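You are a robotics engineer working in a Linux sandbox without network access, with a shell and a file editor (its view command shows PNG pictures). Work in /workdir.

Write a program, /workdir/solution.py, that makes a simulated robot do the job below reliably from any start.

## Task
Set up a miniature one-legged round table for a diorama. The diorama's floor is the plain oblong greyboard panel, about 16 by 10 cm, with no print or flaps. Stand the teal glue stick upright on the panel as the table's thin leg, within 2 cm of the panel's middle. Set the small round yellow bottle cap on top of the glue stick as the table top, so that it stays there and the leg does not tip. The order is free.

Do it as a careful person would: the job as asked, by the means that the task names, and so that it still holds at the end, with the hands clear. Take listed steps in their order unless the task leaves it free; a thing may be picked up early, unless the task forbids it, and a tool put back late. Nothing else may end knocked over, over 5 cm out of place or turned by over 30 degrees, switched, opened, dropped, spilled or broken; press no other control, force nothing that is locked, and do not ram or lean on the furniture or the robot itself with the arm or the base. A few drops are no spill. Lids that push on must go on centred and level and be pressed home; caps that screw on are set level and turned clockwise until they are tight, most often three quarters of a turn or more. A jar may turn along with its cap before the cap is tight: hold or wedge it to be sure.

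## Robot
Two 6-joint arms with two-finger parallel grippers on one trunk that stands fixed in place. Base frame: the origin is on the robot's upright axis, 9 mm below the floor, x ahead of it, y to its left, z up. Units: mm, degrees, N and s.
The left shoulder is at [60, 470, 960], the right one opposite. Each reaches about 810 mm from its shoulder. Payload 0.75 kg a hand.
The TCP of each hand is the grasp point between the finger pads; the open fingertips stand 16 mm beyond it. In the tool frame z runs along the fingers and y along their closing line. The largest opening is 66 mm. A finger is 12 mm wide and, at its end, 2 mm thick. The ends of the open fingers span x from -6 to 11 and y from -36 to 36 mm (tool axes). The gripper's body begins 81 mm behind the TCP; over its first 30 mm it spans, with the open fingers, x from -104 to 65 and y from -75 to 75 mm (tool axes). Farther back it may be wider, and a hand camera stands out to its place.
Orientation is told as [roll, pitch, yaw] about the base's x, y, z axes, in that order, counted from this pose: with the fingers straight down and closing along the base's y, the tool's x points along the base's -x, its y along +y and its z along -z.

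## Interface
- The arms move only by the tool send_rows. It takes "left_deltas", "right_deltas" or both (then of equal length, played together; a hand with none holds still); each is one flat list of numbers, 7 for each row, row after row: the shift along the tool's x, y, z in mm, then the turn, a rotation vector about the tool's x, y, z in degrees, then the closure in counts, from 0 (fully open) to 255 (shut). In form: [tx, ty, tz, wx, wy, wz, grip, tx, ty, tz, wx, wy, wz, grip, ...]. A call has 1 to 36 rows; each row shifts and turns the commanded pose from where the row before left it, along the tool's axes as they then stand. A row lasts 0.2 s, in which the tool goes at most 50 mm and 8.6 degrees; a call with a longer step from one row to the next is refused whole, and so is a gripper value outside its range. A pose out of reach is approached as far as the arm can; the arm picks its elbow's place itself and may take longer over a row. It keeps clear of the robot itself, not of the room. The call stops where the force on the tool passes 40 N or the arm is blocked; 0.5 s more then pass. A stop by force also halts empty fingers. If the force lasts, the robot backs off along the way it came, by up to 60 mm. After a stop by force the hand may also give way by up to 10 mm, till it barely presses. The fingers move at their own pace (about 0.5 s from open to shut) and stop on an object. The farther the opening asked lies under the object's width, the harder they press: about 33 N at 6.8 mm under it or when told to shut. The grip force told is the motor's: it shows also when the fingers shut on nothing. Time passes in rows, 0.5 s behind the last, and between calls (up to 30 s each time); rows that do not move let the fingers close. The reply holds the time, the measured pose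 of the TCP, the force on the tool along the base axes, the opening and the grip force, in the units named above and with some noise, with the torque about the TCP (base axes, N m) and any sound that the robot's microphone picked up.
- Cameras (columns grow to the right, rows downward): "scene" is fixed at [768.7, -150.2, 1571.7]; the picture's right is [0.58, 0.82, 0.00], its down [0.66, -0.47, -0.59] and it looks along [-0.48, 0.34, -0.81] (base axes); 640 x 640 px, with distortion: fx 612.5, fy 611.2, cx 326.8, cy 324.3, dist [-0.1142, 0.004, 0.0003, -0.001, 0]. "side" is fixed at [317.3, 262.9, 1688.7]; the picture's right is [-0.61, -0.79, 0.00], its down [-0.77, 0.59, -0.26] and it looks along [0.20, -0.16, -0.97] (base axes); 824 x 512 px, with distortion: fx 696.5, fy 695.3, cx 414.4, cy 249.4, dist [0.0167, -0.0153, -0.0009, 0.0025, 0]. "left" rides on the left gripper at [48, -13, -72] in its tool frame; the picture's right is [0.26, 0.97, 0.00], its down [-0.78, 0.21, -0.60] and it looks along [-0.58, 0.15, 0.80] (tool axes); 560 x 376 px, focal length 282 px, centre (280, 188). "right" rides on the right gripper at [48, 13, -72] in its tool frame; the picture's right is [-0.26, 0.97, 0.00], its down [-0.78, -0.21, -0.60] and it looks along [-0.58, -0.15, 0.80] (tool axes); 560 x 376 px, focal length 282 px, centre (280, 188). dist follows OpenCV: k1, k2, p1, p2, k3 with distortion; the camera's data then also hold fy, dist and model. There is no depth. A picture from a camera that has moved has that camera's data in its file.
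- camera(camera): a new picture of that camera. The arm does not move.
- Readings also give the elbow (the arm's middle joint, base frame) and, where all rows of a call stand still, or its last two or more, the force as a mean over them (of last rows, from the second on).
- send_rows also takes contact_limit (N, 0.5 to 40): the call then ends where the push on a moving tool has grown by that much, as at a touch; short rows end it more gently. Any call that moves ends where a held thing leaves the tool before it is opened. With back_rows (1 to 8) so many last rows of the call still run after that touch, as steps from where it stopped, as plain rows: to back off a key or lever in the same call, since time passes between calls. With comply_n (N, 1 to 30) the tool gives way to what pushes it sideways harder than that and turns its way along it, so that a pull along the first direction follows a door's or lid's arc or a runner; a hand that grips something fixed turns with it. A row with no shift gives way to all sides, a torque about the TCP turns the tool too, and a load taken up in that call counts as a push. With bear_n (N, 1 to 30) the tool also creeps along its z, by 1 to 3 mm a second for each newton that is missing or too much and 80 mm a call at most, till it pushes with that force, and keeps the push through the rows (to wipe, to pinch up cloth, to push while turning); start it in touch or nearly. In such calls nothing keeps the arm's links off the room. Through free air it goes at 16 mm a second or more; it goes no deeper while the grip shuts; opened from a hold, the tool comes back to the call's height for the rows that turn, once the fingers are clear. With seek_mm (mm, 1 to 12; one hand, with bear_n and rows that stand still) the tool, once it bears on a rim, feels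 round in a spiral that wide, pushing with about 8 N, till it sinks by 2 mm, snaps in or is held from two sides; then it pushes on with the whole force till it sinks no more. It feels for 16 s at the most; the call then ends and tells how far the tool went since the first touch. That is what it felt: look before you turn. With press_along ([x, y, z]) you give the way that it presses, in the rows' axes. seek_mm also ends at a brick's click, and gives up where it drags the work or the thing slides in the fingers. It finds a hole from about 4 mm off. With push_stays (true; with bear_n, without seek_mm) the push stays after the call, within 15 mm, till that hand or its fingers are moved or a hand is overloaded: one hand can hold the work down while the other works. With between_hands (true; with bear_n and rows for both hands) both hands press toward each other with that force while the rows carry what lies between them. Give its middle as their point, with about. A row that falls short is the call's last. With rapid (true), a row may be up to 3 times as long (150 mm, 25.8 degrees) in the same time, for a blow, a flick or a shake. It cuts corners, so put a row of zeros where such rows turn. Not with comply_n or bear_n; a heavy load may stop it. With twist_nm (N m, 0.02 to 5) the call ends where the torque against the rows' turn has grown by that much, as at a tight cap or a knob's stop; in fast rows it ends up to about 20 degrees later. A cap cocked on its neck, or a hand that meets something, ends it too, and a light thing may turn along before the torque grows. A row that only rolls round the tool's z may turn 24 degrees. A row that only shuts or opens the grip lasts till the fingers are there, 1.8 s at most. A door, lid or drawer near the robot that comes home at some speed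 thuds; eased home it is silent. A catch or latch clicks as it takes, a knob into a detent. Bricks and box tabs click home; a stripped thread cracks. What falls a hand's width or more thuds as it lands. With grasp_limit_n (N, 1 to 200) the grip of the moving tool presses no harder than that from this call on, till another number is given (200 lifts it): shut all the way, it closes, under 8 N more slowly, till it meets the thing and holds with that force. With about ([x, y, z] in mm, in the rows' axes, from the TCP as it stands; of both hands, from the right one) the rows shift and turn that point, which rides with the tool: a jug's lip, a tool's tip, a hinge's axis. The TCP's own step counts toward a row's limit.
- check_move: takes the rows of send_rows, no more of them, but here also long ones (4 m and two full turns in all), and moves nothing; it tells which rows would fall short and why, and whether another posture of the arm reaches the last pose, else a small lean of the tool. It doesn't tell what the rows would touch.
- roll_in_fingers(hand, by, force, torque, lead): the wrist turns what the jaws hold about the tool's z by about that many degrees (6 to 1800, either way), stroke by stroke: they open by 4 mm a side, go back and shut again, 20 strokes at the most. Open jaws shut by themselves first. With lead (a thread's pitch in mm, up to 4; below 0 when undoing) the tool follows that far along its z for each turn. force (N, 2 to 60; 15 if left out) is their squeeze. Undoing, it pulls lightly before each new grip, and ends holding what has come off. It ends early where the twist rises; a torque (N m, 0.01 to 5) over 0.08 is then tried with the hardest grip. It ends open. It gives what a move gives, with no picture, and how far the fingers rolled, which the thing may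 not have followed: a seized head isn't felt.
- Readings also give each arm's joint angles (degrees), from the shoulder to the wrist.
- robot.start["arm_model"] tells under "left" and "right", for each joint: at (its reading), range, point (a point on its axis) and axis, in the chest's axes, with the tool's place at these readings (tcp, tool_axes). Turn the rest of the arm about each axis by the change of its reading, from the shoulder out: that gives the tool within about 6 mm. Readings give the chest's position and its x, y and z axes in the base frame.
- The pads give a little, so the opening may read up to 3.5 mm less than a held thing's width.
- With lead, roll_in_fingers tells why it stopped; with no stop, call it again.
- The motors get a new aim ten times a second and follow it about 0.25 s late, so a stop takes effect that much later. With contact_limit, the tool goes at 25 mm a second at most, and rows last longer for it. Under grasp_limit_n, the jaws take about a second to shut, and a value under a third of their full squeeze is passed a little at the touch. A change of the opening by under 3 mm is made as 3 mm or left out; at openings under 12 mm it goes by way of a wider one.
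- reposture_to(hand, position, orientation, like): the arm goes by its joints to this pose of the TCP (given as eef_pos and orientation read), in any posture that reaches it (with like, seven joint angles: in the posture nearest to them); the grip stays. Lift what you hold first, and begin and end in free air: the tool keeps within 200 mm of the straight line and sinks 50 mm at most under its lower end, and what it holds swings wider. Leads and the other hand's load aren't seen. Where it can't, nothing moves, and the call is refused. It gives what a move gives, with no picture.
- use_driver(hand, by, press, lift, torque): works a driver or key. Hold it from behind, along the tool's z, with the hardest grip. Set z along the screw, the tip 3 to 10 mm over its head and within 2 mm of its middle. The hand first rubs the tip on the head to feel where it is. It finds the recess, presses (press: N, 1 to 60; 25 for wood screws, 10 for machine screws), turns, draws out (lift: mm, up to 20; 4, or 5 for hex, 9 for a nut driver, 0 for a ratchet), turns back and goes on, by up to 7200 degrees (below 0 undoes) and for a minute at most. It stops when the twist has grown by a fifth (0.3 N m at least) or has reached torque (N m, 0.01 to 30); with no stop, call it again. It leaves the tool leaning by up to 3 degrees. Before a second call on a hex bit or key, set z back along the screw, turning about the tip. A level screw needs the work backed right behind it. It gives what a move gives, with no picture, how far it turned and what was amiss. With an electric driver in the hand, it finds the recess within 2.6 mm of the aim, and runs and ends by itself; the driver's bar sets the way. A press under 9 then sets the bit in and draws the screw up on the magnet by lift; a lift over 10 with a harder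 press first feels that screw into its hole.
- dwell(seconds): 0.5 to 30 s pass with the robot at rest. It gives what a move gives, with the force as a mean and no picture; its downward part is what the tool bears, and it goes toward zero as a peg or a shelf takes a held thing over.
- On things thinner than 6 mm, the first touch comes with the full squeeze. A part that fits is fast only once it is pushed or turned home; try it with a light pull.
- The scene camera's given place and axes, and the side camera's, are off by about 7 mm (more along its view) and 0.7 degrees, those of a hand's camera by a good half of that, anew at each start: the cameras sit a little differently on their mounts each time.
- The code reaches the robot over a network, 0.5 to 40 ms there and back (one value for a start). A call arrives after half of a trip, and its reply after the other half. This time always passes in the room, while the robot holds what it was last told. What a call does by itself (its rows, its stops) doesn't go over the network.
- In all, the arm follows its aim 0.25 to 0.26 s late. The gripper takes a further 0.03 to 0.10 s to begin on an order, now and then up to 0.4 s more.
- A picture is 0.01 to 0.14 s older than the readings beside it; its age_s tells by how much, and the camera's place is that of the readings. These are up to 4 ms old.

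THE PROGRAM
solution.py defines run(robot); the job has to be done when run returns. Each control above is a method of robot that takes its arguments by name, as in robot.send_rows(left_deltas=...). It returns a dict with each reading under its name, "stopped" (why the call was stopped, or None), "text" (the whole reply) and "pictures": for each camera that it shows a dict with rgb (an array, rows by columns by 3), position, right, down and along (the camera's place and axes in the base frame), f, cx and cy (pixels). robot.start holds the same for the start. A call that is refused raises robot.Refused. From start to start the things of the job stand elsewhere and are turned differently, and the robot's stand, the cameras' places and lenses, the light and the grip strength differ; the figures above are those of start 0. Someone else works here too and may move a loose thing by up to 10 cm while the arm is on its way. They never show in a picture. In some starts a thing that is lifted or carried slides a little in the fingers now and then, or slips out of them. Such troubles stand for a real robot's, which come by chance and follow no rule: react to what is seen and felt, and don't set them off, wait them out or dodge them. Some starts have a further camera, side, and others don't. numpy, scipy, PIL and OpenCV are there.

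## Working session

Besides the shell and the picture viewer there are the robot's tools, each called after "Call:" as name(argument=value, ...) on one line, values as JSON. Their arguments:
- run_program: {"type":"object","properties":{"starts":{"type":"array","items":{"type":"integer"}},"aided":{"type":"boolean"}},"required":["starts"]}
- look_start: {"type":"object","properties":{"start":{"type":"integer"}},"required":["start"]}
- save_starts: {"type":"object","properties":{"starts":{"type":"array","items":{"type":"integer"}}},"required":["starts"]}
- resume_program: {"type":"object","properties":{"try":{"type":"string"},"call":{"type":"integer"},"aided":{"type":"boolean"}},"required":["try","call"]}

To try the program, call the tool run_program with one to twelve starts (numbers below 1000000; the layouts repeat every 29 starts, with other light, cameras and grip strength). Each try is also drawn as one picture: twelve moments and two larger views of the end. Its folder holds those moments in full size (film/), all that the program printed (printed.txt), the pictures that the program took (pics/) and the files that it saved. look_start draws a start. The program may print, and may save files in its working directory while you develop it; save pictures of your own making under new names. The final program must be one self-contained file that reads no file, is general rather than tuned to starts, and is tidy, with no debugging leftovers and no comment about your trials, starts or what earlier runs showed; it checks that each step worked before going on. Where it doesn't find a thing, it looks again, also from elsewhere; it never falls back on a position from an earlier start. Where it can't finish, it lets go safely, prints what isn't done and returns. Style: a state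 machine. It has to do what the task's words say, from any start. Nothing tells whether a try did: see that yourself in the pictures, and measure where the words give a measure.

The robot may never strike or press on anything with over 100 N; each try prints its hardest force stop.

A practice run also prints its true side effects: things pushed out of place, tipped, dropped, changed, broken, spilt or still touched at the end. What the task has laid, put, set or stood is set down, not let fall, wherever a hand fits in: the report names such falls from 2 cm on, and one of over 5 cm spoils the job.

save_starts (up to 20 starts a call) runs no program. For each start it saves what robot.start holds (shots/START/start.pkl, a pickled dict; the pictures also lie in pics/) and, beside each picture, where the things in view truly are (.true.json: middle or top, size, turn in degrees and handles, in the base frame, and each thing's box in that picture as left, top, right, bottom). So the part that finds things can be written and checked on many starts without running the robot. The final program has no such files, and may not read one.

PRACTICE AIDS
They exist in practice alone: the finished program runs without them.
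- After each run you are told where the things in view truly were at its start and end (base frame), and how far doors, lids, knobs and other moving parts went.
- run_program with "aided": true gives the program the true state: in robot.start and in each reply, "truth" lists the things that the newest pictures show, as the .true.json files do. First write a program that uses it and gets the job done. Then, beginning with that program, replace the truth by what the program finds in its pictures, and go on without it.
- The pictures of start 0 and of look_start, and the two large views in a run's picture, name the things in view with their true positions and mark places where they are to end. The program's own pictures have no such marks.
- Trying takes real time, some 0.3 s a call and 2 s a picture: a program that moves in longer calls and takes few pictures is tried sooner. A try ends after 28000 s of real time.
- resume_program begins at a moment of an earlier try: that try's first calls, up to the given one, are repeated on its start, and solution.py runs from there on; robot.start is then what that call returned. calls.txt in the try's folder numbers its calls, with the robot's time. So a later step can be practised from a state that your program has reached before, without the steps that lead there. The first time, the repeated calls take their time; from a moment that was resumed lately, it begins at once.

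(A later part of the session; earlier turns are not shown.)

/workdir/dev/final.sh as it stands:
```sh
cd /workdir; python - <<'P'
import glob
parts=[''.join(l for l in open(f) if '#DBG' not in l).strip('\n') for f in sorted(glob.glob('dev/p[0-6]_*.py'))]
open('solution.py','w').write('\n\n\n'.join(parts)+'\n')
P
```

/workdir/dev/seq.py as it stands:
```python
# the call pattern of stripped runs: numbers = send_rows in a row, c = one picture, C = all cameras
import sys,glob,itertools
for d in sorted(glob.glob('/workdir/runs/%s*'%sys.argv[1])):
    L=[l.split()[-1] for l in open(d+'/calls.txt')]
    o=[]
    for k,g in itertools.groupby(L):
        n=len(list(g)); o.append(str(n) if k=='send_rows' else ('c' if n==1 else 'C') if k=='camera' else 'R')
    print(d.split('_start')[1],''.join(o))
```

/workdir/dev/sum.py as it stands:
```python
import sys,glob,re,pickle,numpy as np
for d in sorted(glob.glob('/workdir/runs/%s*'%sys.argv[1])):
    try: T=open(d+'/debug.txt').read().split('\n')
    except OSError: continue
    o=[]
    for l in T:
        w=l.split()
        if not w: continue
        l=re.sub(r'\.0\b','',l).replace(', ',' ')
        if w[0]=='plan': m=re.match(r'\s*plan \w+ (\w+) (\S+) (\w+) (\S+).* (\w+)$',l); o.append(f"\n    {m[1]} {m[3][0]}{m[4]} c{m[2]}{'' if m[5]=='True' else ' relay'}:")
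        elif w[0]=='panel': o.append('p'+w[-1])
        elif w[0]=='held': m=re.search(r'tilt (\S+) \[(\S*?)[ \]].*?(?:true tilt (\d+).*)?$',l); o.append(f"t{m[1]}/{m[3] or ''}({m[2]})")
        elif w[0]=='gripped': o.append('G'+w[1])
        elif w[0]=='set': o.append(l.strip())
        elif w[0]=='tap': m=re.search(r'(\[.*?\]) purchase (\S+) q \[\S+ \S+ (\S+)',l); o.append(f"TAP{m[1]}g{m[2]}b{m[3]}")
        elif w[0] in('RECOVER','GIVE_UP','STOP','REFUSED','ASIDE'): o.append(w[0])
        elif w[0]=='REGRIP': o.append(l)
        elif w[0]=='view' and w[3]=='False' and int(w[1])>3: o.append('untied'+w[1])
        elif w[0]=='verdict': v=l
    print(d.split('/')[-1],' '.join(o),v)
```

Call:
run_program(starts=[344361,805739], aided=true)

```text
start 344361: the program ran to its end; ended at 180 s after 140 calls; force stops 0; side effects: none; picture: runs/039_start344361/film.png
truly, at the start (base frame, mm): glue stick middle [416.0, 327.0, 849.0], turned 46.0 degrees; greyboard panel middle [480.0, 197.0, 802.0], turned -19.0 degrees; lid middle [518.0, -1.0, 808.0], turned 97.0 degrees; water bottle middle [367.0, 584.0, 908.0], turned -144.0 degrees; lot stamp middle [525.0, 452.0, 839.0], turned -173.0 degrees; blank wall middle [645.0, -17.0, 802.0], turned to 0.0 degrees (shut 0.0, open 90.0); blank wall middle [626.0, 423.0, 805.0], turned to 0.0 degrees (shut 0.0, open 90.0); blank wall middle [624.0, 418.0, 802.0], turned to 0.0 degrees (shut 0.0, open 90.0); blank wall middle [627.0, 424.0, 807.0], turned to 0.0 degrees (shut 0.0, open 90.0); blank wall middle [626.0, 418.0, 804.0], turned to 0.0 degrees (shut 0.0, open 90.0)
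truly, at the end (base frame, mm): glue stick middle [470.0, 201.0, 851.0], turned 36.0 degrees; greyboard panel middle [480.0, 197.0, 802.0], turned -19.0 degrees; lid middle [470.0, 201.0, 895.0], turned 177.0 degrees; water bottle middle [367.0, 584.0, 908.0], turned -144.0 degrees; lot stamp middle [525.0, 452.0, 839.0], turned -173.0 degrees; grey cord middle [579.0, -301.0, 803.0]; long lilac cover middle [606.0, -570.0, 954.0], turned 139.0 degrees; long lilac cover middle [605.0, -569.0, 946.0], turned 139.0 degrees; long lilac cover middle [606.0, -570.0, 949.0], turned 139.0 degrees; long lilac cover middle [604.0, -565.0, 937.0], turned 139.0 degrees; long lilac cover middle [614.0, -580.0, 983.0], turned 139.0 degrees; long lilac cover middle [606.0, -568.0, 942.0], turned 139.0 degrees; long lilac cover middle [601.0, -562.0, 922.0], turned 138.0 degrees; long lilac cover middle [605.0, -565.0, 932.0], turned 139.0 degrees; long lilac cover middle [600.0, -561.0, 918.0], turned 139.0 degrees; long lilac cover middle [599.0, -556.0, 901.0], turned 139.0 degrees
truly, parts that move: blank wall turns from 0 (shut) to 90 (open) degrees: 0 at the start, 0 to 0 on the way, 0 at the end; blank wall turns from 0 (shut) to 90 (open) degrees: 0 at the start, 0 to 0 on the way, 0 at the end; blank wall turns from 0 (shut) to 90 (open) degrees: 0 at the start, 0 to 0 on the way, 0 at the end; blank wall turns from 0 (shut) to 90 (open) degrees: 0 at the start, 0 to 0 on the way, 0 at the end; blank wall turns from 0 (shut) to 90 (open) degrees: 0 at the start, 0 to 0 on the way, 0 at the end; blank wall turns from 0 (shut) to 90 (open) degrees: 0 at the start, 0 to 0 on the way, 0 at the end; blank wall turns from 0 (shut) to 90 (open) degrees: 0 at the start, 0 to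 0 on the way, 0 at the end; blank wall turns from 0 (shut) to 90 (open) degrees: 0 at the start, 0 to 0 on the way, 0 at the end
Setback in SET_DOWN: the glue stick did not touch down
Done: the stick stands 10 mm from the panel's middle with the cap on top.

start 805739: the program ran to its end; ended at 186 s after 134 calls; force stops 0; side effects: none; picture: runs/039_start805739/film.png
truly, at the start (base frame, mm): glue stick middle [610.0, 80.0, 846.0], turned -67.0 degrees; greyboard panel middle [429.0, -76.0, 801.0], turned 58.0 degrees; lid middle [535.0, -267.0, 806.0], turned 89.0 degrees; water bottle middle [592.0, 312.0, 906.0], turned -144.0 degrees; lot stamp middle [605.0, 182.0, 837.0], turned 179.0 degrees
truly, at the end (base frame, mm): glue stick middle [426.0, -71.0, 848.0], turned -85.0 degrees; greyboard panel middle [429.0, -76.0, 801.0], turned 58.0 degrees; lid middle [426.0, -71.0, 890.0], turned 139.0 degrees; water bottle middle [592.0, 312.0, 906.0], turned -144.0 degrees; grey cord middle [559.0, -366.0, 802.0]; lot stamp middle [605.0, 182.0, 837.0], turned 179.0 degrees
truly, parts that move: tape roll turns from 0 (shut) to 360 (open) degrees: 0 at the start, 0 to 0 on the way, 0 at the end; blank wall turns from 0 (shut) to 90 (open) degrees: 0 at the start, 0 to 0 on the way, 0 at the end; blank wall turns from 0 (shut) to 90 (open) degrees: 0 at the start, 0 to 0 on the way, 0 at the end; blank wall turns from 0 (shut) to 90 (open) degrees: 0 at the start, 0 to 0 on the way, 0 at the end; blank wall turns from 0 (shut) to 90 (open) degrees: 0 at the start, 0 to 0 on the way, 0 at the end; blank wall turns from 0 (shut) to 90 (open) degrees: 0 at the start, 0 to 0 on the way, 0 at the end; blank wall turns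 from 0 (shut) to 90 (open) degrees: 0 at the start, 0 to 0 on the way, 0 at the end; blank wall turns from 0 (shut) to 90 (open) degrees: 0 at the start, 0 to 0 on the way, 0 at the end
Setback in SET_DOWN: the glue stick did not touch down
Done: the stick stands 5 mm from the panel's middle with the cap on top.
```

```bash
cd /workdir && python dev/sum.py $(ls runs | tail -1 | cut -c1-3)
```

```text
039_start344361 p1.05 
    stick l0@0.71 c0: G23.4 t0.1/1(0.8) p0.62 t0.3/1(0.7) p0.44 t0.1/1(0.8) RECOVER t0.3/1(0.9) p0.55 t0.2/1(0.8) set [-4.6 2.7 -29.5] p0.83 
    cap l-30@0.5 c2.4: G30.7 t0.9/1(0.7) t0.8/0(0.8) TAP[-0.2 0.8 -5.2]g10.6b67 t1.8/2(0.7) p0.89   verdict 9.6 [-0.2 -0.1 -3.7] 1.6
039_start805739 p1.01 
    stick l-45@0.71 c3: G22.9 t0.2/1(0.6) p0.52 t0.1/1(0.6) p1.10 t0.2/1(0.6) RECOVER t0.2/0(0.6) p1.16 t0.3/0(0.6) set [-1 2.7 -29.1] p0.68 
    cap r-22.5@0.5 c1.2: G30.7 t0.8/0(0.5) t0.2/1(0.8) TAP[-0.1 -0.2 -5.1]g8.7b59 t1.3/1(0.8) p0.74   verdict 5.5 [-0.4 -0.7 -4] 1.9
```

```bash
cd /workdir && sh dev/final.sh && cp solution.py bak/final3.py && wc -l solution.py && diff bak/final2.py solution.py; grep -n -i "dbg\|truth\|open(\|pickle\|regrip\|blind" solution.py; python -m pyflakes solution.py 2>/dev/null; awk 'length>110' solution.py; python -c "
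import solution, random
r=random.Random(77); L=list(range(29)); r.shuffle(L); L+= [602103%29, 701485%29]+L[:5]
S=[29*r.randrange(3500,34000)+l for l in L]; print(S[:12],S[12:24],S[24:],sep='\n')"; rm -rf __pycache__
```

```text
1728 solution.py
26a27
> PAD = np.array([2.5, 0.0, 9.0])     # midway between the fingers' ends, in the tool frame
332c333
<         """Sink a point of the tool by the shoulder alone, to this height or until it is held up."""
---
>         """Sink a point of the tool by the shoulder alone; tells whether it was held up above this height."""
338a340
>         return stalled >= 4.0
924,925c926,933
<     def fit_held(self, views, tool_axes, bumped):
<         """Fit a thing that may have slid in the fingers, or pivoted if it was bumped.
---
>     def other_holds(self, tool):
>         """The stick pinched at any place along it and swivelled by any angle that it can be."""
>         axes = [turn(tool[:3, 1] * angle) @ self.axis for angle in range(-130, 131, 10)]
>         return [replace(self, middle=carry(tool, PAD) + axis * along, axis=axis)
>                 for axis in axes for along in np.linspace(-0.5, 0.5, 13) * self.height]
> 
>     def fit_held(self, views, tool, bumped):
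>         """Fit a thing that may have slid or swivelled in the fingers.
927c935,936
<         The view of the holding hand comes first and counts most.
---
>         The view of the holding hand comes first.  The more a hold differs from the
>         present one, the more plainly it has to show.
929,930c938,945
<         shifts, hinge = (tool_axes * [4, 1, 4]).T, tool_axes[:, 1]
<         swings = (tool_axes * [0.2, 1.3, 0.2]).T if self.kind is CAP else []
---
>         def merit(body):
>             if body.kind is CAP:
>                 return body.evidence(views[:1]) + body.evidence(views[1:]) / 4
>             open_views = [view for view in views if body.support(view) > 0.15]
>             return body.evidence_past_hand(views) + 2 * body.ring_contrast(open_views)
> 
>         shifts, hinge = (tool[:3, :3] * [4, 1, 4]).T, tool[:3, 1]
>         swings = (tool[:3, :3] * [0.2, 1.3, 0.2]).T if self.kind is CAP else []
935c950,957
<         merits = [body.evidence(views[:1]) + body.evidence(views[1:]) / 4 - doubt for body, doubt in options]
---
>         if self.kind is STICK:
>             options += [(replace(self, middle=self.at(part)).fit(views, shifts, [], 10.0), 0.25)
>                         for part in (0.27, 0.73)]
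>         if self.kind is STICK and len(views) > 1:       # a single view does not tell its slant
>             likely = sorted(self.other_holds(tool), key=merit)[-6:]
>             options += [(body.fit(views, shifts, play, 10.0), 0.5)
>                         for body in likely for play in ([], 10 * hinge)]
>         merits = [merit(body) - doubt for body, doubt in options]
1149,1150c1171
< PAD = np.array([2.5, 0.0, 9.0])     # midway between the fingers' ends, in the tool frame
< FINGER_PLAY = 18.0                  # how much wider than a thing the fingers open around it
---
> FINGER_PLAY = 18.0      # how much wider than a thing the fingers open around it
1272c1293
<     def resting_places(self, thing):
---
>     def resting_places(self, thing, may_lie):
1275c1296
<         axes = [heading(angle) for angle in range(0, 360, 30)] if thing.kind is STICK and thing.lying else []
---
>         axes = [heading(angle) for angle in range(0, 360, 30)] if thing.kind is STICK and may_lie else []
1286c1307
<         stops = list(self.resting_places(thing)) if costs.min() > self.DETOUR_COST + 1 else []
---
>         stops = list(self.resting_places(thing, thing.lying)) if costs.min() > self.DETOUR_COST + 1 else []
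1306c1327
<         """The handiest place on the bench for a held thing, or None."""
---
>         """The cost of the handiest place on the bench for a held thing, and that place or None."""
1309,1310c1330,1331
<                    for place in self.resting_places(thing)]
<         return min([(np.inf, None), *options], key=itemgetter(0))[1]
---
>                    for place in self.resting_places(thing, may_lie=True)]
>         return min([(np.inf, None), *options], key=itemgetter(0))
1488c1509
<         """See how the thing sits in the fingers; gives how far it has slid there."""
---
>         """See how the thing sits in the fingers; gives how far an end of it has moved there."""
1491,1492c1512,1513
<         self.held = before.moved(pose).fit_held(views, pose[:3, :3], bumped).moved(inverse(pose))
<         return length(self.held.middle - before.middle)
---
>         self.held = before.moved(pose).fit_held(views, pose, bumped).moved(inverse(pose))
>         return max(length(self.held.foot - before.foot), length(self.held.top - before.top))
1594c1615
<         if cost == np.inf:
---
>         if cost > self.errand.cost + Planner.DETOUR_COST:   # the hold no longer suits the goal
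1627c1648
<         goal = self.planner(self.held.kind).parking_place(self.errand.arm, self.held)
---
>         cost, goal = self.planner(self.held.kind).parking_place(self.errand.arm, self.held)
1630c1651
<         self.errand = replace(self.errand, goal=goal, final=False)
---
>         self.errand = replace(self.errand, goal=goal, final=False, cost=cost)
1640c1661,1663
<         arm.lower(self.held.middle, self.errand.goal.middle[2] - 4)
---
>         depth = 12.0 * self.carries     # each attempt feels farther down
>         if not arm.lower(self.held.middle, self.errand.goal.middle[2] - depth):
>             raise Setback("the %s did not touch down" % self.held.kind.name)
1692c1715
<                 place = planner.parking_place(arm, self.held)
---
>                 place = planner.parking_place(arm, self.held)[1]
1694a1718
>                 arm.lower(self.held.middle, self.bench.height)
[608927, 547792, 296285, 315880, 283654, 169821, 178409, 904852, 291680, 764056, 633739, 957830]
[517380, 667222, 770746, 613437, 174016, 196363, 899256, 863057, 773706, 804411, 302995, 807707]
[414011, 908982, 184885, 191698, 649712, 539782, 887694, 176885, 972758, 844211, 846696, 612717]
```

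Call:
run_program(starts=[608927,547792,296285,315880,283654,169821,178409,904852,291680,764056,633739,957830])

```text
start 608927: the program ran to its end; ended at 141 s after 102 calls; force stops 0; side effects: none; picture: runs/040_start608927/film.png
truly, at the start (base frame, mm): glue stick middle [445.0, 305.0, 853.0], turned -148.0 degrees; greyboard panel middle [452.0, 167.0, 808.0], turned -113.0 degrees; lid middle [543.0, -21.0, 813.0], turned 93.0 degrees; lot stamp middle [582.0, 431.0, 844.0], turned -177.0 degrees; water bottle middle [546.0, 695.0, 913.0], turned 110.0 degrees; blank wall middle [670.0, -73.0, 808.0], turned to 0.0 degrees (shut 0.0, open 90.0); blank wall middle [682.0, 368.0, 812.0], turned to 0.0 degrees (shut 0.0, open 90.0); blank wall middle [681.0, 367.0, 811.0], turned to 0.0 degrees (shut 0.0, open 90.0); blank wall middle [681.0, 362.0, 809.0], turned to 0.0 degrees (shut 0.0, open 90.0); blank wall middle [679.0, 362.0, 808.0], turned to 0.0 degrees (shut 0.0, open 90.0); grey card tray middle [705.0, 572.0, 824.0], turned 103.0 degrees; blank wall middle [731.0, 441.0, 809.0], turned to -0.0 degrees (shut 0.0, open 90.0); blank wall middle [735.0, 445.0, 812.0], turned to -0.0 degrees (shut 0.0, open 90.0); blank wall middle [735.0, 443.0, 811.0], turned to -0.0 degrees (shut 0.0, open 90.0); greyboard blank middle [747.0, 380.0, 812.0], turned 100.0 degrees; greyboard blank middle [746.0, 378.0, 811.0], turned 100.0 degrees
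truly, at the end (base frame, mm): glue stick middle [455.0, 167.0, 855.0], turned -158.0 degrees; greyboard panel middle [452.0, 167.0, 808.0], turned -113.0 degrees; lid middle [454.0, 167.0, 897.0], turned 80.0 degrees; lot stamp middle [582.0, 431.0, 844.0], turned -177.0 degrees; grey cord middle [574.0, -361.0, 809.0]
truly, parts that move: blank wall turns from 0 (shut) to 90 (open) degrees: 0 at the start, 0 to 0 on the way, 0 at the end; blank wall turns from 0 (shut) to 90 (open) degrees: 0 at the start, 0 to 0 on the way, 0 at the end; blank wall turns from 0 (shut) to 90 (open) degrees: 0 at the start, 0 to 0 on the way, 0 at the end; blank wall turns from 0 (shut) to 90 (open) degrees: 0 at the start, 0 to 0 on the way, 0 at the end; blank wall turns from 0 (shut) to 90 (open) degrees: 0 at the start, 0 to 0 on the way, 0 at the end; blank wall turns from 0 (shut) to 90 (open) degrees: -0 at the start, -0 to -0 on the way, -0 at the end; blank wall turns from 0 (shut) to 90 (open) degrees: -0 at the start, -0 to -0 on the way, -0 at the end; blank wall turns from 0 (shut) to 90 (open) degrees: -0 at the start, -0 to -0 on the way, -0 at the end
Done: the stick stands 1 mm from the panel's middle with the cap on top.

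start 547792: the program ran to its end; ended at 176 s after 124 calls; force stops 0; side effects: none; picture: runs/040_start547792/film.png
truly, at the start (base frame, mm): glue stick middle [459.0, 220.0, 857.0], turned -7.0 degrees; greyboard panel middle [523.0, 22.0, 810.0], turned 178.0 degrees; lid middle [566.0, -96.0, 815.0], turned 88.0 degrees; lot stamp middle [639.0, 353.0, 846.0], turned 178.0 degrees; blank wall middle [690.0, -125.0, 809.0], turned to 0.0 degrees (shut 0.0, open 90.0); grey cord middle [556.0, -389.0, 811.0]; blank wall middle [732.0, 308.0, 809.0], turned to 0.0 degrees (shut 0.0, open 90.0); blank wall middle [733.0, 308.0, 811.0], turned to 0.0 degrees (shut 0.0, open 90.0); blank wall middle [734.0, 313.0, 812.0], turned to 0.0 degrees (shut 0.0, open 90.0); blank wall middle [735.0, 314.0, 814.0], turned to 0.0 degrees (shut 0.0, open 90.0); water bottle middle [519.0, 598.0, 915.0], turned -138.0 degrees
truly, at the end (base frame, mm): glue stick middle [524.0, 21.0, 859.0], turned -107.0 degrees; greyboard panel middle [523.0, 22.0, 810.0], turned 178.0 degrees; lid middle [524.0, 22.0, 904.0], turned 77.0 degrees; grey cord middle [556.0, -389.0, 811.0]; water bottle middle [519.0, 598.0, 915.0], turned -138.0 degrees
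truly, parts that move: blank wall turns from 0 (shut) to 90 (open) degrees: 0 at the start, 0 to 0 on the way, 0 at the end; blank wall turns from 0 (shut) to 90 (open) degrees: 0 at the start, 0 to 0 on the way, 0 at the end; blank wall turns from 0 (shut) to 90 (open) degrees: 0 at the start, 0 to 0 on the way, 0 at the end; blank wall turns from 0 (shut) to 90 (open) degrees: 0 at the start, 0 to 0 on the way, 0 at the end; blank wall turns from 0 (shut) to 90 (open) degrees: 0 at the start, 0 to 0 on the way, 0 at the end; blank wall turns from 0 (shut) to 90 (open) degrees: 0 at the start, 0 to 0 on the way, 0 at the end; tape roll turns from 0 (shut) to 360 (open) degrees: 0 at the start, 0 to 0 on the way, 0 at the end; blank wall turns from 0 (shut) to 90 (open) degrees: 0 at the start, 0 to 0 on the way, 0 at the end
Done: the stick stands 1 mm from the panel's middle with the cap on top.

start 296285: the program ran to its end; ended at 148 s after 89 calls; force stops 0; side effects: none; picture: runs/040_start296285/film.png
truly, at the start (base frame, mm): glue stick middle [525.0, -64.0, 850.0], turned -127.0 degrees; greyboard panel middle [522.0, -172.0, 806.0], turned 94.0 degrees; lid middle [454.0, -336.0, 812.0], turned 85.0 degrees; lot stamp middle [555.0, 106.0, 843.0], turned 175.0 degrees; water bottle middle [559.0, 302.0, 912.0], turned 36.0 degrees; tape roll middle [708.0, 41.0, 877.0], turned to 0.0 degrees (shut 0.0, open 360.0); blank wall middle [596.0, -154.0, 806.0], turned to 0.0 degrees (shut 0.0, open 90.0); blank wall middle [674.0, -102.0, 806.0], turned to 0.0 degrees (shut 0.0, open 90.0); blank wall middle [666.0, 275.0, 806.0], turned to 0.0 degrees (shut 0.0, open 90.0); blank wall middle [668.0, 276.0, 807.0], turned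 to 0.0 degrees (shut 0.0, open 90.0); blank wall middle [669.0, 281.0, 809.0], turned to 0.0 degrees (shut 0.0, open 90.0); blank wall middle [670.0, 282.0, 810.0], turned to 0.0 degrees (shut 0.0, open 90.0); tape dispenser middle [740.0, 37.0, 852.0], turned -7.0 degrees; greyboard blank middle [661.0, -167.0, 806.0], turned 79.0 degrees; grey cord middle [477.0, -447.0, 807.0]
truly, at the end (base frame, mm): glue stick middle [521.0, -172.0, 852.0], turned -137.0 degrees; greyboard panel middle [522.0, -172.0, 806.0], turned 94.0 degrees; lid middle [521.0, -172.0, 894.0], turned 114.0 degrees; water bottle middle [559.0, 302.0, 912.0], turned 36.0 degrees; grey cord middle [477.0, -447.0, 807.0]; long lilac cover middle [445.0, -696.0, 984.0], turned 127.0 degrees; long lilac cover middle [443.0, -687.0, 957.0], turned 127.0 degrees; long lilac cover middle [443.0, -691.0, 967.0], turned 127.0 degrees; long lilac cover middle [446.0, -695.0, 979.0], turned 127.0 degrees; long lilac cover middle [441.0, -691.0, 964.0], turned 128.0 degrees; long lilac cover middle [445.0, -694.0, 974.0], turned 127.0 degrees; long lilac cover middle [442.0, -685.0, 950.0], turned 127.0 degrees; long lilac cover middle [442.0, -687.0, 952.0], turned 127.0 degrees; long lilac cover middle [441.0, -682.0, 940.0], turned 127.0 degrees; long lilac cover middle [447.0, -692.0, 969.0], turned 127.0 degrees; long lilac cover middle [448.0, -698.0, 986.0], turned 127.0 degrees
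truly, parts that move: tape roll turns from 0 (shut) to 360 (open) degrees: 0 at the start, 0 to 0 on the way, 0 at the end; blank wall turns from 0 (shut) to 90 (open) degrees: 0 at the start, 0 to 0 on the way, 0 at the end; blank wall turns from 0 (shut) to 90 (open) degrees: 0 at the start, 0 to 0 on the way, 0 at the end; blank wall turns from 0 (shut) to 90 (open) degrees: 0 at the start, 0 to 0 on the way, 0 at the end; blank wall turns from 0 (shut) to 90 (open) degrees: 0 at the start, 0 to 0 on the way, 0 at the end; blank wall turns from 0 (shut) to 90 (open) degrees: 0 at the start, 0 to 0 on the way, 0 at the end; blank wall turns from 0 (shut) to 90 (open) degrees: 0 at the start, 0 to 0 on the way, 0 at the end; blank wall turns from 0 (shut) to 90 (open) degrees: 0 at the start, 0 to 0 on the way, 0 at the end
Done: the stick stands 1 mm from the panel's middle with the cap on top.

start 315880: the program ran to its end; ended at 152 s after 117 calls; force stops 0; side effects: none; picture: runs/040_start315880/film.png
truly, at the start (base frame, mm): glue stick middle [537.0, 331.0, 859.0], turned -35.0 degrees; greyboard panel middle [452.0, 168.0, 810.0], turned 45.0 degrees; lid middle [514.0, -48.0, 815.0], turned 87.0 degrees; lot stamp middle [599.0, 398.0, 846.0], turned 177.0 degrees; blank wall middle [637.0, -84.0, 809.0], turned to 0.0 degrees (shut 0.0, open 90.0); blank wall middle [691.0, 347.0, 809.0], turned to 0.0 degrees (shut 0.0, open 90.0); blank wall middle [693.0, 352.0, 812.0], turned to 0.0 degrees (shut 0.0, open 90.0); blank wall middle [694.0, 354.0, 814.0], turned to 0.0 degrees (shut 0.0, open 90.0); blank wall middle [692.0, 348.0, 811.0], turned to 0.0 degrees (shut 0.0, open 90.0); water bottle middle [607.0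, 663.0, 915.0], turned 45.0 degrees
truly, at the end (base frame, mm): glue stick middle [453.0, 169.0, 861.0], turned -64.0 degrees; greyboard panel middle [452.0, 168.0, 810.0], turned 45.0 degrees; lid middle [452.0, 169.0, 908.0], turned 114.0 degrees; grey cord middle [540.0, -362.0, 811.0]; long lilac cover middle [504.0, -623.0, 961.0], turned 129.0 degrees; long lilac cover middle [504.0, -621.0, 953.0], turned 129.0 degrees; long lilac cover middle [504.0, -623.0, 956.0], turned 129.0 degrees; long lilac cover middle [503.0, -618.0, 944.0], turned 129.0 degrees; long lilac cover middle [504.0, -620.0, 949.0], turned 130.0 degrees; long lilac cover middle [501.0, -616.0, 937.0], turned 129.0 degrees; long lilac cover middle [502.0, -622.0, 946.0], turned 129.0 degrees; long lilac cover middle [500.0, -614.0, 929.0], turned 129.0 degrees; long lilac cover middle [504.0, -618.0, 939.0], turned 129.0 degrees; long lilac cover middle [500.0, -612.0, 925.0], turned 129.0 degrees; long lilac cover middle [500.0, -617.0, 932.0], turned 129.0 degrees; long lilac cover middle [500.0, -614.0, 927.0], turned 129.0 degrees
truly, parts that move: blank wall turns from 0 (shut) to 90 (open) degrees: 0 at the start, 0 to 0 on the way, 0 at the end; blank wall turns from 0 (shut) to 90 (open) degrees: 0 at the start, 0 to 0 on the way, 0 at the end; blank wall turns from 0 (shut) to 90 (open) degrees: 0 at the start, 0 to 0 on the way, 0 at the end; blank wall turns from 0 (shut) to 90 (open) degrees: 0 at the start, 0 to 0 on the way, 0 at the end; blank wall turns from 0 (shut) to 90 (open) degrees: 0 at the start, 0 to 0 on the way, 0 at the end; blank wall turns from 0 (shut) to 90 (open) degrees: 0 at the start, 0 to 0 on the way, 0 at the end; blank wall turns from 0 (shut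) to 90 (open) degrees: 0 at the start, 0 to 0 on the way, 0 at the end; blank wall turns from 0 (shut) to 90 (open) degrees: -0 at the start, -0 to -0 on the way, -0 at the end
Done: the stick stands 1 mm from the panel's middle with the cap on top.

start 283654: the program ran to its end; ended at 487 s after 283 calls; force stops 0; side effects: none; picture: runs/040_start283654/film.png
truly, at the start (base frame, mm): glue stick middle [436.0, 98.0, 820.0], turned 60.0 degrees; greyboard panel middle [569.0, 17.0, 810.0], turned 50.0 degrees; lid middle [402.0, -197.0, 815.0], turned 86.0 degrees; lot stamp middle [493.0, 248.0, 846.0], turned 176.0 degrees; blank wall middle [660.0, -148.0, 809.0], turned to 0.0 degrees (shut 0.0, open 90.0); water bottle middle [460.0, 459.0, 915.0], turned 170.0 degrees
truly, at the end (base frame, mm): glue stick middle [570.0, 16.0, 860.0], turned -71.0 degrees; greyboard panel middle [569.0, 17.0, 810.0], turned 50.0 degrees; lid middle [571.0, 17.0, 905.0], turned -3.0 degrees; water bottle middle [460.0, 459.0, 915.0], turned 170.0 degrees; lot stamp middle [493.0, 248.0, 846.0], turned 176.0 degrees; grey cord middle [602.0, -426.0, 811.0]
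truly, parts that move: blank wall turns from 0 (shut) to 90 (open) degrees: 0 at the start, 0 to 0 on the way, 0 at the end; blank wall turns from 0 (shut) to 90 (open) degrees: 0 at the start, 0 to 0 on the way, 0 at the end; blank wall turns from 0 (shut) to 90 (open) degrees: 0 at the start, 0 to 0 on the way, 0 at the end; blank wall turns from 0 (shut) to 90 (open) degrees: 0 at the start, 0 to 0 on the way, 0 at the end; blank wall turns from 0 (shut) to 90 (open) degrees: 0 at the start, 0 to 0 on the way, 0 at the end; blank wall turns from 0 (shut) to 90 (open) degrees: 0 at the start, 0 to 0 on the way, 0 at the end; blank wall turns from 0 (shut) to 90 (open) degrees: 0 at the start, 0 to 0 on the way, 0 at the end; tape roll turns from 0 (shut) to 360 (open) degrees: 0 at the start, 0 to 0 on the way, 0 at the end
Setback in APPROACH: the glue stick is not seen where it was
Done: the stick stands 2 mm from the panel's middle with the cap on top.

start 169821: the program ran to its end; ended at 149 s after 90 calls; force stops 0; side effects: none; picture: runs/040_start169821/film.png
truly, at the start (base frame, mm): glue stick middle [470.0, 190.0, 807.0], turned -100.0 degrees; greyboard panel middle [450.0, 68.0, 796.0], turned 80.0 degrees; lid middle [490.0, -199.0, 801.0], turned 89.0 degrees; lot stamp middle [559.0, 250.0, 832.0], turned 179.0 degrees; water bottle middle [545.0, 392.0, 901.0], turned 117.0 degrees; tape roll middle [714.0, 120.0, 867.0], turned to 0.0 degrees (shut 0.0, open 360.0); blank wall middle [616.0, -82.0, 796.0], turned to 0.0 degrees (shut 0.0, open 90.0)
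truly, at the end (base frame, mm): glue stick middle [450.0, 71.0, 849.0], turned 110.0 degrees; greyboard panel middle [450.0, 68.0, 796.0], turned 80.0 degrees; lid middle [450.0, 69.0, 898.0], turned -171.0 degrees; water bottle middle [545.0, 392.0, 901.0], turned 117.0 degrees; lot stamp middle [559.0, 250.0, 832.0], turned 179.0 degrees; long lilac cover middle [506.0, -634.0, 974.0], turned 131.0 degrees; grey cord middle [541.0, -362.0, 797.0]; long lilac cover middle [502.0, -625.0, 947.0], turned 131.0 degrees; long lilac cover middle [506.0, -633.0, 969.0], turned 131.0 degrees; long lilac cover middle [505.0, -632.0, 964.0], turned 131.0 degrees; long lilac cover middle [508.0, -636.0, 976.0], turned 131.0 degrees; long lilac cover middle [507.0, -635.0, 971.0], turned 131.0 degrees; long lilac cover middle [506.0, -630.0, 959.0], turned 131.0 degrees; long lilac cover middle [502.0, -625.0, 942.0], turned 131.0 degrees; long lilac cover middle [501.0, -624.0, 940.0], turned 131.0 degrees; long lilac cover middle [502.0, -630.0, 952.0], turned 131.0 degrees
truly, parts that move: tape roll turns from 0 (shut) to 360 (open) degrees: 0 at the start, 0 to 0 on the way, 0 at the end; blank wall turns from 0 (shut) to 90 (open) degrees: 0 at the start, 0 to 0 on the way, 0 at the end; blank wall turns from 0 (shut) to 90 (open) degrees: 0 at the start, 0 to 0 on the way, 0 at the end; blank wall turns from 0 (shut) to 90 (open) degrees: 0 at the start, 0 to 0 on the way, 0 at the end; blank wall turns from 0 (shut) to 90 (open) degrees: 0 at the start, 0 to 0 on the way, 0 at the end; blank wall turns from 0 (shut) to 90 (open) degrees: 0 at the start, 0 to 0 on the way, 0 at the end; blank wall turns from 0 (shut) to 90 (open) degrees: 0 at the start, 0 to 0 on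 the way, 0 at the end; blank wall turns from 0 (shut) to 90 (open) degrees: 0 at the start, 0 to 0 on the way, 0 at the end
Done: the stick stands 0 mm from the panel's middle with the cap on top.

start 178409: the program ran to its end; ended at 246 s after 205 calls; force stops 0; side effects: none; picture: runs/040_start178409/film.png
truly, at the start (base frame, mm): glue stick middle [433.0, 195.0, 842.0], turned 51.0 degrees; greyboard panel middle [482.0, 45.0, 796.0], turned -104.0 degrees; lid middle [367.0, -168.0, 801.0], turned 85.0 degrees; lot stamp middle [469.0, 275.0, 832.0], turned 175.0 degrees; water bottle middle [535.0, 369.0, 901.0], turned 132.0 degrees; blank wall middle [634.0, -125.0, 795.0], turned to 0.0 degrees (shut 0.0, open 90.0); greyboard blank middle [699.0, -138.0, 795.0], turned 79.0 degrees; blank wall middle [712.0, -74.0, 795.0], turned to 0.0 degrees (shut 0.0, open 90.0); blank wall middle [686.0, -203.0, 795.0], turned to 0.0 degrees (shut 0.0, open 90.0); grey cord middle [450.0, -430.0, 796.0]; blank wall middle [705.0, 304.0, 795.0], turned to 0.0 degrees (shut 0.0, open 90.0); blank wall middle [706.0, 304.0, 797.0], turned to 0.0 degrees (shut 0.0, open 90.0); blank wall middle [707.0, 309.0, 798.0], turned to 0.0 degrees (shut 0.0, open 90.0); tape roll middle [747.0, 69.0, 867.0], turned to 0.0 degrees (shut 0.0, open 360.0); blank wall middle [708.0, 310.0, 800.0], turned to 0.0 degrees (shut 0.0, open 90.0)
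truly, at the end (base frame, mm): glue stick middle [485.0, 41.0, 844.0], turned 51.0 degrees; greyboard panel middle [482.0, 45.0, 796.0], turned -104.0 degrees; lid middle [485.0, 41.0, 887.0], turned -18.0 degrees; water bottle middle [535.0, 369.0, 901.0], turned 132.0 degrees; lot stamp middle [469.0, 275.0, 832.0], turned 175.0 degrees; grey cord middle [450.0, -430.0, 796.0]; long lilac cover middle [487.0, -670.0, 976.0], turned 127.0 degrees; long lilac cover middle [478.0, -625.0, 848.0], turned 127.0 degrees; long lilac cover middle [477.0, -628.0, 851.0], turned 127.0 degrees; long lilac cover middle [479.0, -624.0, 844.0], turned 127.0 degrees; long lilac cover middle [479.0, -626.0, 846.0], turned 127.0 degrees
truly, parts that move: blank wall turns from 0 (shut) to 90 (open) degrees: 0 at the start, 0 to 0 on the way, 0 at the end; blank wall turns from 0 (shut) to 90 (open) degrees: 0 at the start, 0 to 0 on the way, 0 at the end; blank wall turns from 0 (shut) to 90 (open) degrees: 0 at the start, 0 to 0 on the way, 0 at the end; blank wall turns from 0 (shut) to 90 (open) degrees: 0 at the start, 0 to 0 on the way, 0 at the end; blank wall turns from 0 (shut) to 90 (open) degrees: 0 at the start, 0 to 0 on the way, 0 at the end; blank wall turns from 0 (shut) to 90 (open) degrees: 0 at the start, 0 to 0 on the way, 0 at the end; tape roll turns from 0 (shut) to 360 (open) degrees: 0 at the start, 0 to 0 on the way, 0 at the end; blank wall turns from 0 (shut) to 90 (open) degrees: 0 at the start, 0 to 0 on the way, 0 at the end
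Setback in CARRY: the left arm was stopped (stopped in row 5 (left hand): the held thing left the tool; the commanded pose is now the measured one)
Done: the stick stands 3 mm from the panel's middle with the cap on top.

start 904852: the program ran to its end; ended at 138 s after 87 calls; force stops 0; side effects: none; picture: runs/040_start904852/film.png
truly, at the start (base frame, mm): glue stick middle [353.0, 88.0, 821.0], turned 9.0 degrees; greyboard panel middle [442.0, 7.0, 810.0], turned 88.0 degrees; lid middle [366.0, -138.0, 816.0], turned 93.0 degrees; lot stamp middle [400.0, 315.0, 847.0], turned -177.0 degrees; blank wall middle [620.0, -57.0, 810.0], turned to 0.0 degrees (shut 0.0, open 90.0); grey cord middle [547.0, -364.0, 811.0]; tape roll middle [702.0, 153.0, 881.0], turned to 0.0 degrees (shut 0.0, open 360.0); blank wall middle [683.0, -126.0, 810.0], turned to 0.0 degrees (shut 0.0, open 90.0); greyboard blank middle [686.0, -60.0, 810.0], turned 87.0 degrees
truly, at the end (base frame, mm): glue stick middle [441.0, 11.0, 861.0], turned 89.0 degrees; greyboard panel middle [442.0, 7.0, 810.0], turned 88.0 degrees; lid middle [441.0, 11.0, 908.0], turned -177.0 degrees; lot stamp middle [400.0, 315.0, 847.0], turned -177.0 degrees; water bottle middle [330.0, 575.0, 916.0], turned -174.0 degrees; grey cord middle [547.0, -364.0, 811.0]; long lilac cover middle [552.0, -615.0, 988.0], turned 135.0 degrees; long lilac cover middle [548.0, -606.0, 961.0], turned 135.0 degrees; long lilac cover middle [548.0, -611.0, 968.0], turned 136.0 degrees; long lilac cover middle [553.0, -614.0, 983.0], turned 136.0 degrees; long lilac cover middle [550.0, -611.0, 971.0], turned 135.0 degrees; long lilac cover middle [552.0, -613.0, 978.0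], turned 136.0 degrees; long lilac cover middle [555.0, -617.0, 990.0], turned 136.0 degrees; long lilac cover middle [554.0, -616.0, 985.0], turned 135.0 degrees; long lilac cover middle [548.0, -606.0, 956.0], turned 136.0 degrees; long lilac cover middle [548.0, -605.0, 954.0], turned 136.0 degrees
truly, parts that move: blank wall turns from 0 (shut) to 90 (open) degrees: 0 at the start, 0 to 0 on the way, 0 at the end; tape roll turns from 0 (shut) to 360 (open) degrees: 0 at the start, 0 to 0 on the way, 0 at the end; blank wall turns from 0 (shut) to 90 (open) degrees: 0 at the start, 0 to 0 on the way, 0 at the end; blank wall turns from 0 (shut) to 90 (open) degrees: 0 at the start, 0 to 0 on the way, 0 at the end; blank wall turns from 0 (shut) to 90 (open) degrees: 0 at the start, 0 to 0 on the way, 0 at the end; blank wall turns from 0 (shut) to 90 (open) degrees: 0 at the start, 0 to 0 on the way, 0 at the end; blank wall turns from 0 (shut) to 90 (open) degrees: 0 at the start, 0 to 0 on the way, 0 at the end; blank wall turns from 0 (shut) to 90 (open) degrees: 0 at the start, 0 to 0 on the way, 0 at the end
Done: the stick stands 4 mm from the panel's middle with the cap on top.

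start 291680: the program ran to its end; ended at 152 s after 96 calls; force stops 0; side effects: none; picture: runs/040_start291680/film.png
truly, at the start (base frame, mm): glue stick middle [462.0, 163.0, 848.0], turned 3.0 degrees; greyboard panel middle [547.0, -16.0, 802.0], turned 125.0 degrees; lid middle [511.0, -157.0, 807.0], turned 86.0 degrees; water bottle middle [507.0, 336.0, 907.0], turned -76.0 degrees; blank wall middle [636.0, -148.0, 802.0], turned to 0.0 degrees (shut 0.0, open 90.0); lot stamp middle [600.0, 288.0, 838.0], turned 176.0 degrees; greyboard blank middle [701.0, -159.0, 802.0], turned 80.0 degrees; blank wall middle [690.0, -224.0, 802.0], turned to 0.0 degrees (shut 0.0, open 90.0); blank wall middle [713.0, -94.0, 802.0], turned to 0.0 degrees (shut 0.0, open 90.0)
truly, at the end (base frame, mm): glue stick middle [546.0, -18.0, 850.0], turned -61.0 degrees; greyboard panel middle [547.0, -16.0, 802.0], turned 125.0 degrees; lid middle [547.0, -19.0, 893.0], turned 155.0 degrees; water bottle middle [507.0, 336.0, 907.0], turned -76.0 degrees; lot stamp middle [600.0, 288.0, 838.0], turned 176.0 degrees; grey cord middle [573.0, -463.0, 803.0]; long lilac cover middle [498.0, -685.0, 953.0], turned 128.0 degrees; long lilac cover middle [501.0, -694.0, 980.0], turned 128.0 degrees; long lilac cover middle [496.0, -680.0, 936.0], turned 128.0 degrees; long lilac cover middle [498.0, -683.0, 946.0], turned 129.0 degrees; long lilac cover middle [498.0, -684.0, 948.0], turned 129.0 degrees; long lilac cover middle [501.0, -693.0, 975.0], turned 129.0 degrees; long lilac cover middle [501.0, -692.0, 970.0], turned 129.0 degrees; long lilac cover middle [498.0, -682.0, 941.0], turned 129.0 degrees; long lilac cover middle [502.0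, -690.0, 965.0], turned 129.0 degrees; long lilac cover middle [498.0, -690.0, 958.0], turned 128.0 degrees
truly, parts that move: blank wall turns from 0 (shut) to 90 (open) degrees: 0 at the start, 0 to 0 on the way, 0 at the end; blank wall turns from 0 (shut) to 90 (open) degrees: 0 at the start, 0 to 0 on the way, 0 at the end; blank wall turns from 0 (shut) to 90 (open) degrees: 0 at the start, 0 to 0 on the way, 0 at the end; blank wall turns from 0 (shut) to 90 (open) degrees: 0 at the start, 0 to 0 on the way, 0 at the end; tape roll turns from 0 (shut) to 360 (open) degrees: 0 at the start, 0 to 0 on the way, 0 at the end; blank wall turns from 0 (shut) to 90 (open) degrees: 0 at the start, 0 to 0 on the way, 0 at the end; blank wall turns from 0 (shut) to 90 (open) degrees: 0 at the start, 0 to 0 on the way, 0 at the end; blank wall turns from 0 (shut) to 90 (open) degrees: 0 at the start, 0 to 0 on the way, 0 at the end
Done: the stick stands 3 mm from the panel's middle with the cap on top.

start 764056: the program ran to its end; ended at 168 s after 112 calls; force stops 0; side effects: none; picture: runs/040_start764056/film.png
truly, at the start (base frame, mm): glue stick middle [415.0, 234.0, 857.0], turned 85.0 degrees; greyboard panel middle [487.0, 131.0, 810.0], turned -156.0 degrees; lid middle [393.0, -93.0, 816.0], turned 93.0 degrees; lot stamp middle [433.0, 359.0, 847.0], turned -177.0 degrees; blank wall middle [648.0, -15.0, 810.0], turned to 0.0 degrees (shut 0.0, open 90.0); water bottle middle [449.0, 620.0, 916.0], turned -98.0 degrees; grey cord middle [571.0, -321.0, 811.0]; blank wall middle [660.0, 420.0, 811.0], turned to 0.0 degrees (shut 0.0, open 90.0); blank wall middle [659.0, 420.0, 810.0], turned to 0.0 degrees (shut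 0.0, open 90.0); tape roll middle [733.0, 193.0, 881.0], turned to 0.0 degrees (shut 0.0, open 360.0); blank wall middle [661.0, 425.0, 813.0], turned to 0.0 degrees (shut 0.0, open 90.0); blank wall middle [662.0, 426.0, 814.0], turned to 0.0 degrees (shut 0.0, open 90.0); blank wall middle [710.0, -85.0, 810.0], turned to 0.0 degrees (shut 0.0, open 90.0); greyboard blank middle [714.0, -19.0, 810.0], turned 87.0 degrees; blank wall middle [737.0, 371.0, 813.0], turned to 0.0 degrees (shut 0.0, open 90.0); blank wall middle [736.0, 367.0, 810.0], turned to 0.0 degrees (shut 0.0, open 90.0)
truly, at the end (base frame, mm): glue stick middle [488.0, 131.0, 859.0], turned 93.0 degrees; greyboard panel middle [487.0, 131.0, 810.0], turned -156.0 degrees; lid middle [487.0, 132.0, 903.0], turned 163.0 degrees; lot stamp middle [433.0, 359.0, 847.0], turned -177.0 degrees; long lilac cover middle [574.0, -573.0, 988.0], turned 135.0 degrees; long lilac cover middle [569.0, -569.0, 968.0], turned 135.0 degrees; long lilac cover middle [569.0, -564.0, 961.0], turned 135.0 degrees; water bottle middle [449.0, 620.0, 916.0], turned -98.0 degrees; long lilac cover middle [574.0, -572.0, 983.0], turned 135.0 degrees; long lilac cover middle [571.0, -569.0, 971.0], turned 135.0 degrees; long lilac cover middle [573.0, -571.0, 978.0], turned 135.0 degrees; long lilac cover middle [575.0, -574.0, 985.0], turned 134.0 degrees; long lilac cover middle [576.0, -575.0, 990.0], turned 135.0 degrees; long lilac cover middle [569.0, -564.0, 956.0], turned 135.0 degrees; long lilac cover middle [569.0, -563.0, 954.0], turned 135.0 degrees; long lilac cover middle [570.0, -569.0, 966.0], turned 135.0 degrees
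truly, parts that move: blank wall turns from 0 (shut) to 90 (open) degrees: 0 at the start, 0 to 0 on the way, 0 at the end; blank wall turns from 0 (shut) to 90 (open) degrees: 0 at the start, 0 to 0 on the way, 0 at the end; blank wall turns from 0 (shut) to 90 (open) degrees: 0 at the start, 0 to 0 on the way, 0 at the end; tape roll turns from 0 (shut) to 360 (open) degrees: 0 at the start, 0 to 0 on the way, 0 at the end; blank wall turns from 0 (shut) to 90 (open) degrees: 0 at the start, 0 to 0 on the way, 0 at the end; blank wall turns from 0 (shut) to 90 (open) degrees: 0 at the start, 0 to 0 on the way, 0 at the end; blank wall turns from 0 (shut) to 90 (open) degrees: 0 at the start, 0 to 0 on the way, 0 at the end; blank wall turns from 0 (shut) to 90 (open) degrees: 0 at the start, 0 to 0 on the way, 0 at the end
Done: the stick stands 1 mm from the panel's middle with the cap on top.

start 633739: the program ran to its end; ended at 139 s after 84 calls; force stops 0; side effects: none; picture: runs/040_start633739/film.png
truly, at the start (base frame, mm): glue stick middle [473.0, 64.0, 853.0], turned -87.0 degrees; greyboard panel middle [485.0, -80.0, 807.0], turned 47.0 degrees; lid middle [554.0, -273.0, 812.0], turned 84.0 degrees
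truly, at the end (base frame, mm): glue stick middle [488.0, -82.0, 855.0], turned -56.0 degrees; greyboard panel middle [485.0, -80.0, 807.0], turned 47.0 degrees; lid middle [487.0, -82.0, 900.0], turned 104.0 degrees; grey cord middle [550.0, -388.0, 808.0]; water bottle middle [666.0, 268.0, 912.0], turned 45.0 degrees
truly, parts that move: blank wall turns from 0 (shut) to 90 (open) degrees: 0 at the start, 0 to 0 on the way, 0 at the end; blank wall turns from 0 (shut) to 90 (open) degrees: 0 at the start, 0 to 0 on the way, 0 at the end; tape roll turns from 0 (shut) to 360 (open) degrees: 0 at the start, 0 to 0 on the way, 0 at the end; blank wall turns from 0 (shut) to 90 (open) degrees: 0 at the start, 0 to 0 on the way, 0 at the end; blank wall turns from 0 (shut) to 90 (open) degrees: 0 at the start, 0 to 0 on the way, 0 at the end; blank wall turns from 0 (shut) to 90 (open) degrees: 0 at the start, 0 to 0 on the way, 0 at the end; blank wall turns from 0 (shut) to 90 (open) degrees: 0 at the start, 0 to 0 on the way, 0 at the end
Done: the stick stands 2 mm from the panel's middle with the cap on top.

start 957830: the program ran to its end; ended at 182 s after 124 calls; force stops 0; side effects: none; picture: runs/040_start957830/film.png
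truly, at the start (base frame, mm): glue stick middle [526.0, 61.0, 839.0], turned 117.0 degrees; greyboard panel middle [567.0, -76.0, 794.0], turned 164.0 degrees; lid middle [554.0, -175.0, 800.0], turned 84.0 degrees; grey cord middle [567.0, -436.0, 795.0]; blank wall middle [681.0, -163.0, 794.0], turned to 0.0 degrees (shut 0.0, open 90.0); lot stamp middle [665.0, 265.0, 831.0], turned 174.0 degrees; blank wall middle [731.0, -241.0, 794.0], turned to 0.0 degrees (shut 0.0, open 90.0)
truly, at the end (base frame, mm): glue stick middle [566.0, -76.0, 841.0], turned 123.0 degrees; greyboard panel middle [566.0, -76.0, 794.0], turned 164.0 degrees; lid middle [566.0, -75.0, 883.0], turned 73.0 degrees; grey cord middle [567.0, -436.0, 795.0]
truly, parts that move: blank wall turns from 0 (shut) to 90 (open) degrees: 0 at the start, 0 to 0 on the way, 0 at the end; blank wall turns from 0 (shut) to 90 (open) degrees: 0 at the start, 0 to 0 on the way, 0 at the end; tape roll turns from 0 (shut) to 360 (open) degrees: 0 at the start, 0 to 0 on the way, 0 at the end; blank wall turns from 0 (shut) to 90 (open) degrees: 0 at the start, 0 to 0 on the way, 0 at the end; blank wall turns from 0 (shut) to 90 (open) degrees: 0 at the start, 0 to 0 on the way, 0 at the end; blank wall turns from 0 (shut) to 90 (open) degrees: 0 at the start, 0 to 0 on the way, 0 at the end; blank wall turns from 0 (shut) to 90 (open) degrees: 0 at the start, 0 to 0 on the way, 0 at the end; blank wall turns from 0 (shut) to 90 (open) degrees: 0 at the start, 0 to 0 on the way, 0 at the end
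Done: the stick stands 1 mm from the panel's middle with the cap on top.
```

```bash
cd /workdir && cmp solution.py bak/final3.py && echo same && python dev/seq.py 040; ls runs | tail -15
```

```text
same
169821 R2C3c1c4c3C1c9C1c1c4c3C1C19c4C
178409 R2C3c1c4c4R2R1C1c1c4c2C1C1c11C1c1c4c2C1C38c1C27c1C29c5C
283654 R2C2C4C4C3C2R2R1C2C4C4C3c1c4c2C1c9C1c1c4c3C1c12C1c1c4c2C1C24c1C28c1C13c1C34c4C
291680 R2C2c1c4c2C1c11C1c1c4c2C1C26c4C
296285 R2C3c1c4c2C1c12C1c1c4c3C1C15c5C
315880 R2C2c1c4c2C1c11C1c1c4c2C1C47c4C
547792 R2C2c1c4c2C1C1c12C1c1c4c2C1C48c4C
608927 R2C2c1c4c2C1c10C1c1c4c2C1C33c4C
633739 R2C2c1c1c4c2C1c10C1c1c4c2C1C13c4C
764056 R2C2c1c4c2C1C1c11C2c1c4c2C1C36c4C
904852 R2C3c1c4c2C1c11C1c1c4c2C1C15c5C
957830 R2C2c1c4c2C1C1c10C2c1c4c2C1C49c4C
037_start91737
039_start344361
039_start805739
040_start169821
040_start178409
040_start283654
040_start291680
040_start296285
040_start315880
040_start547792
040_start608927
040_start633739
040_start764056
040_start904852
040_start957830
```

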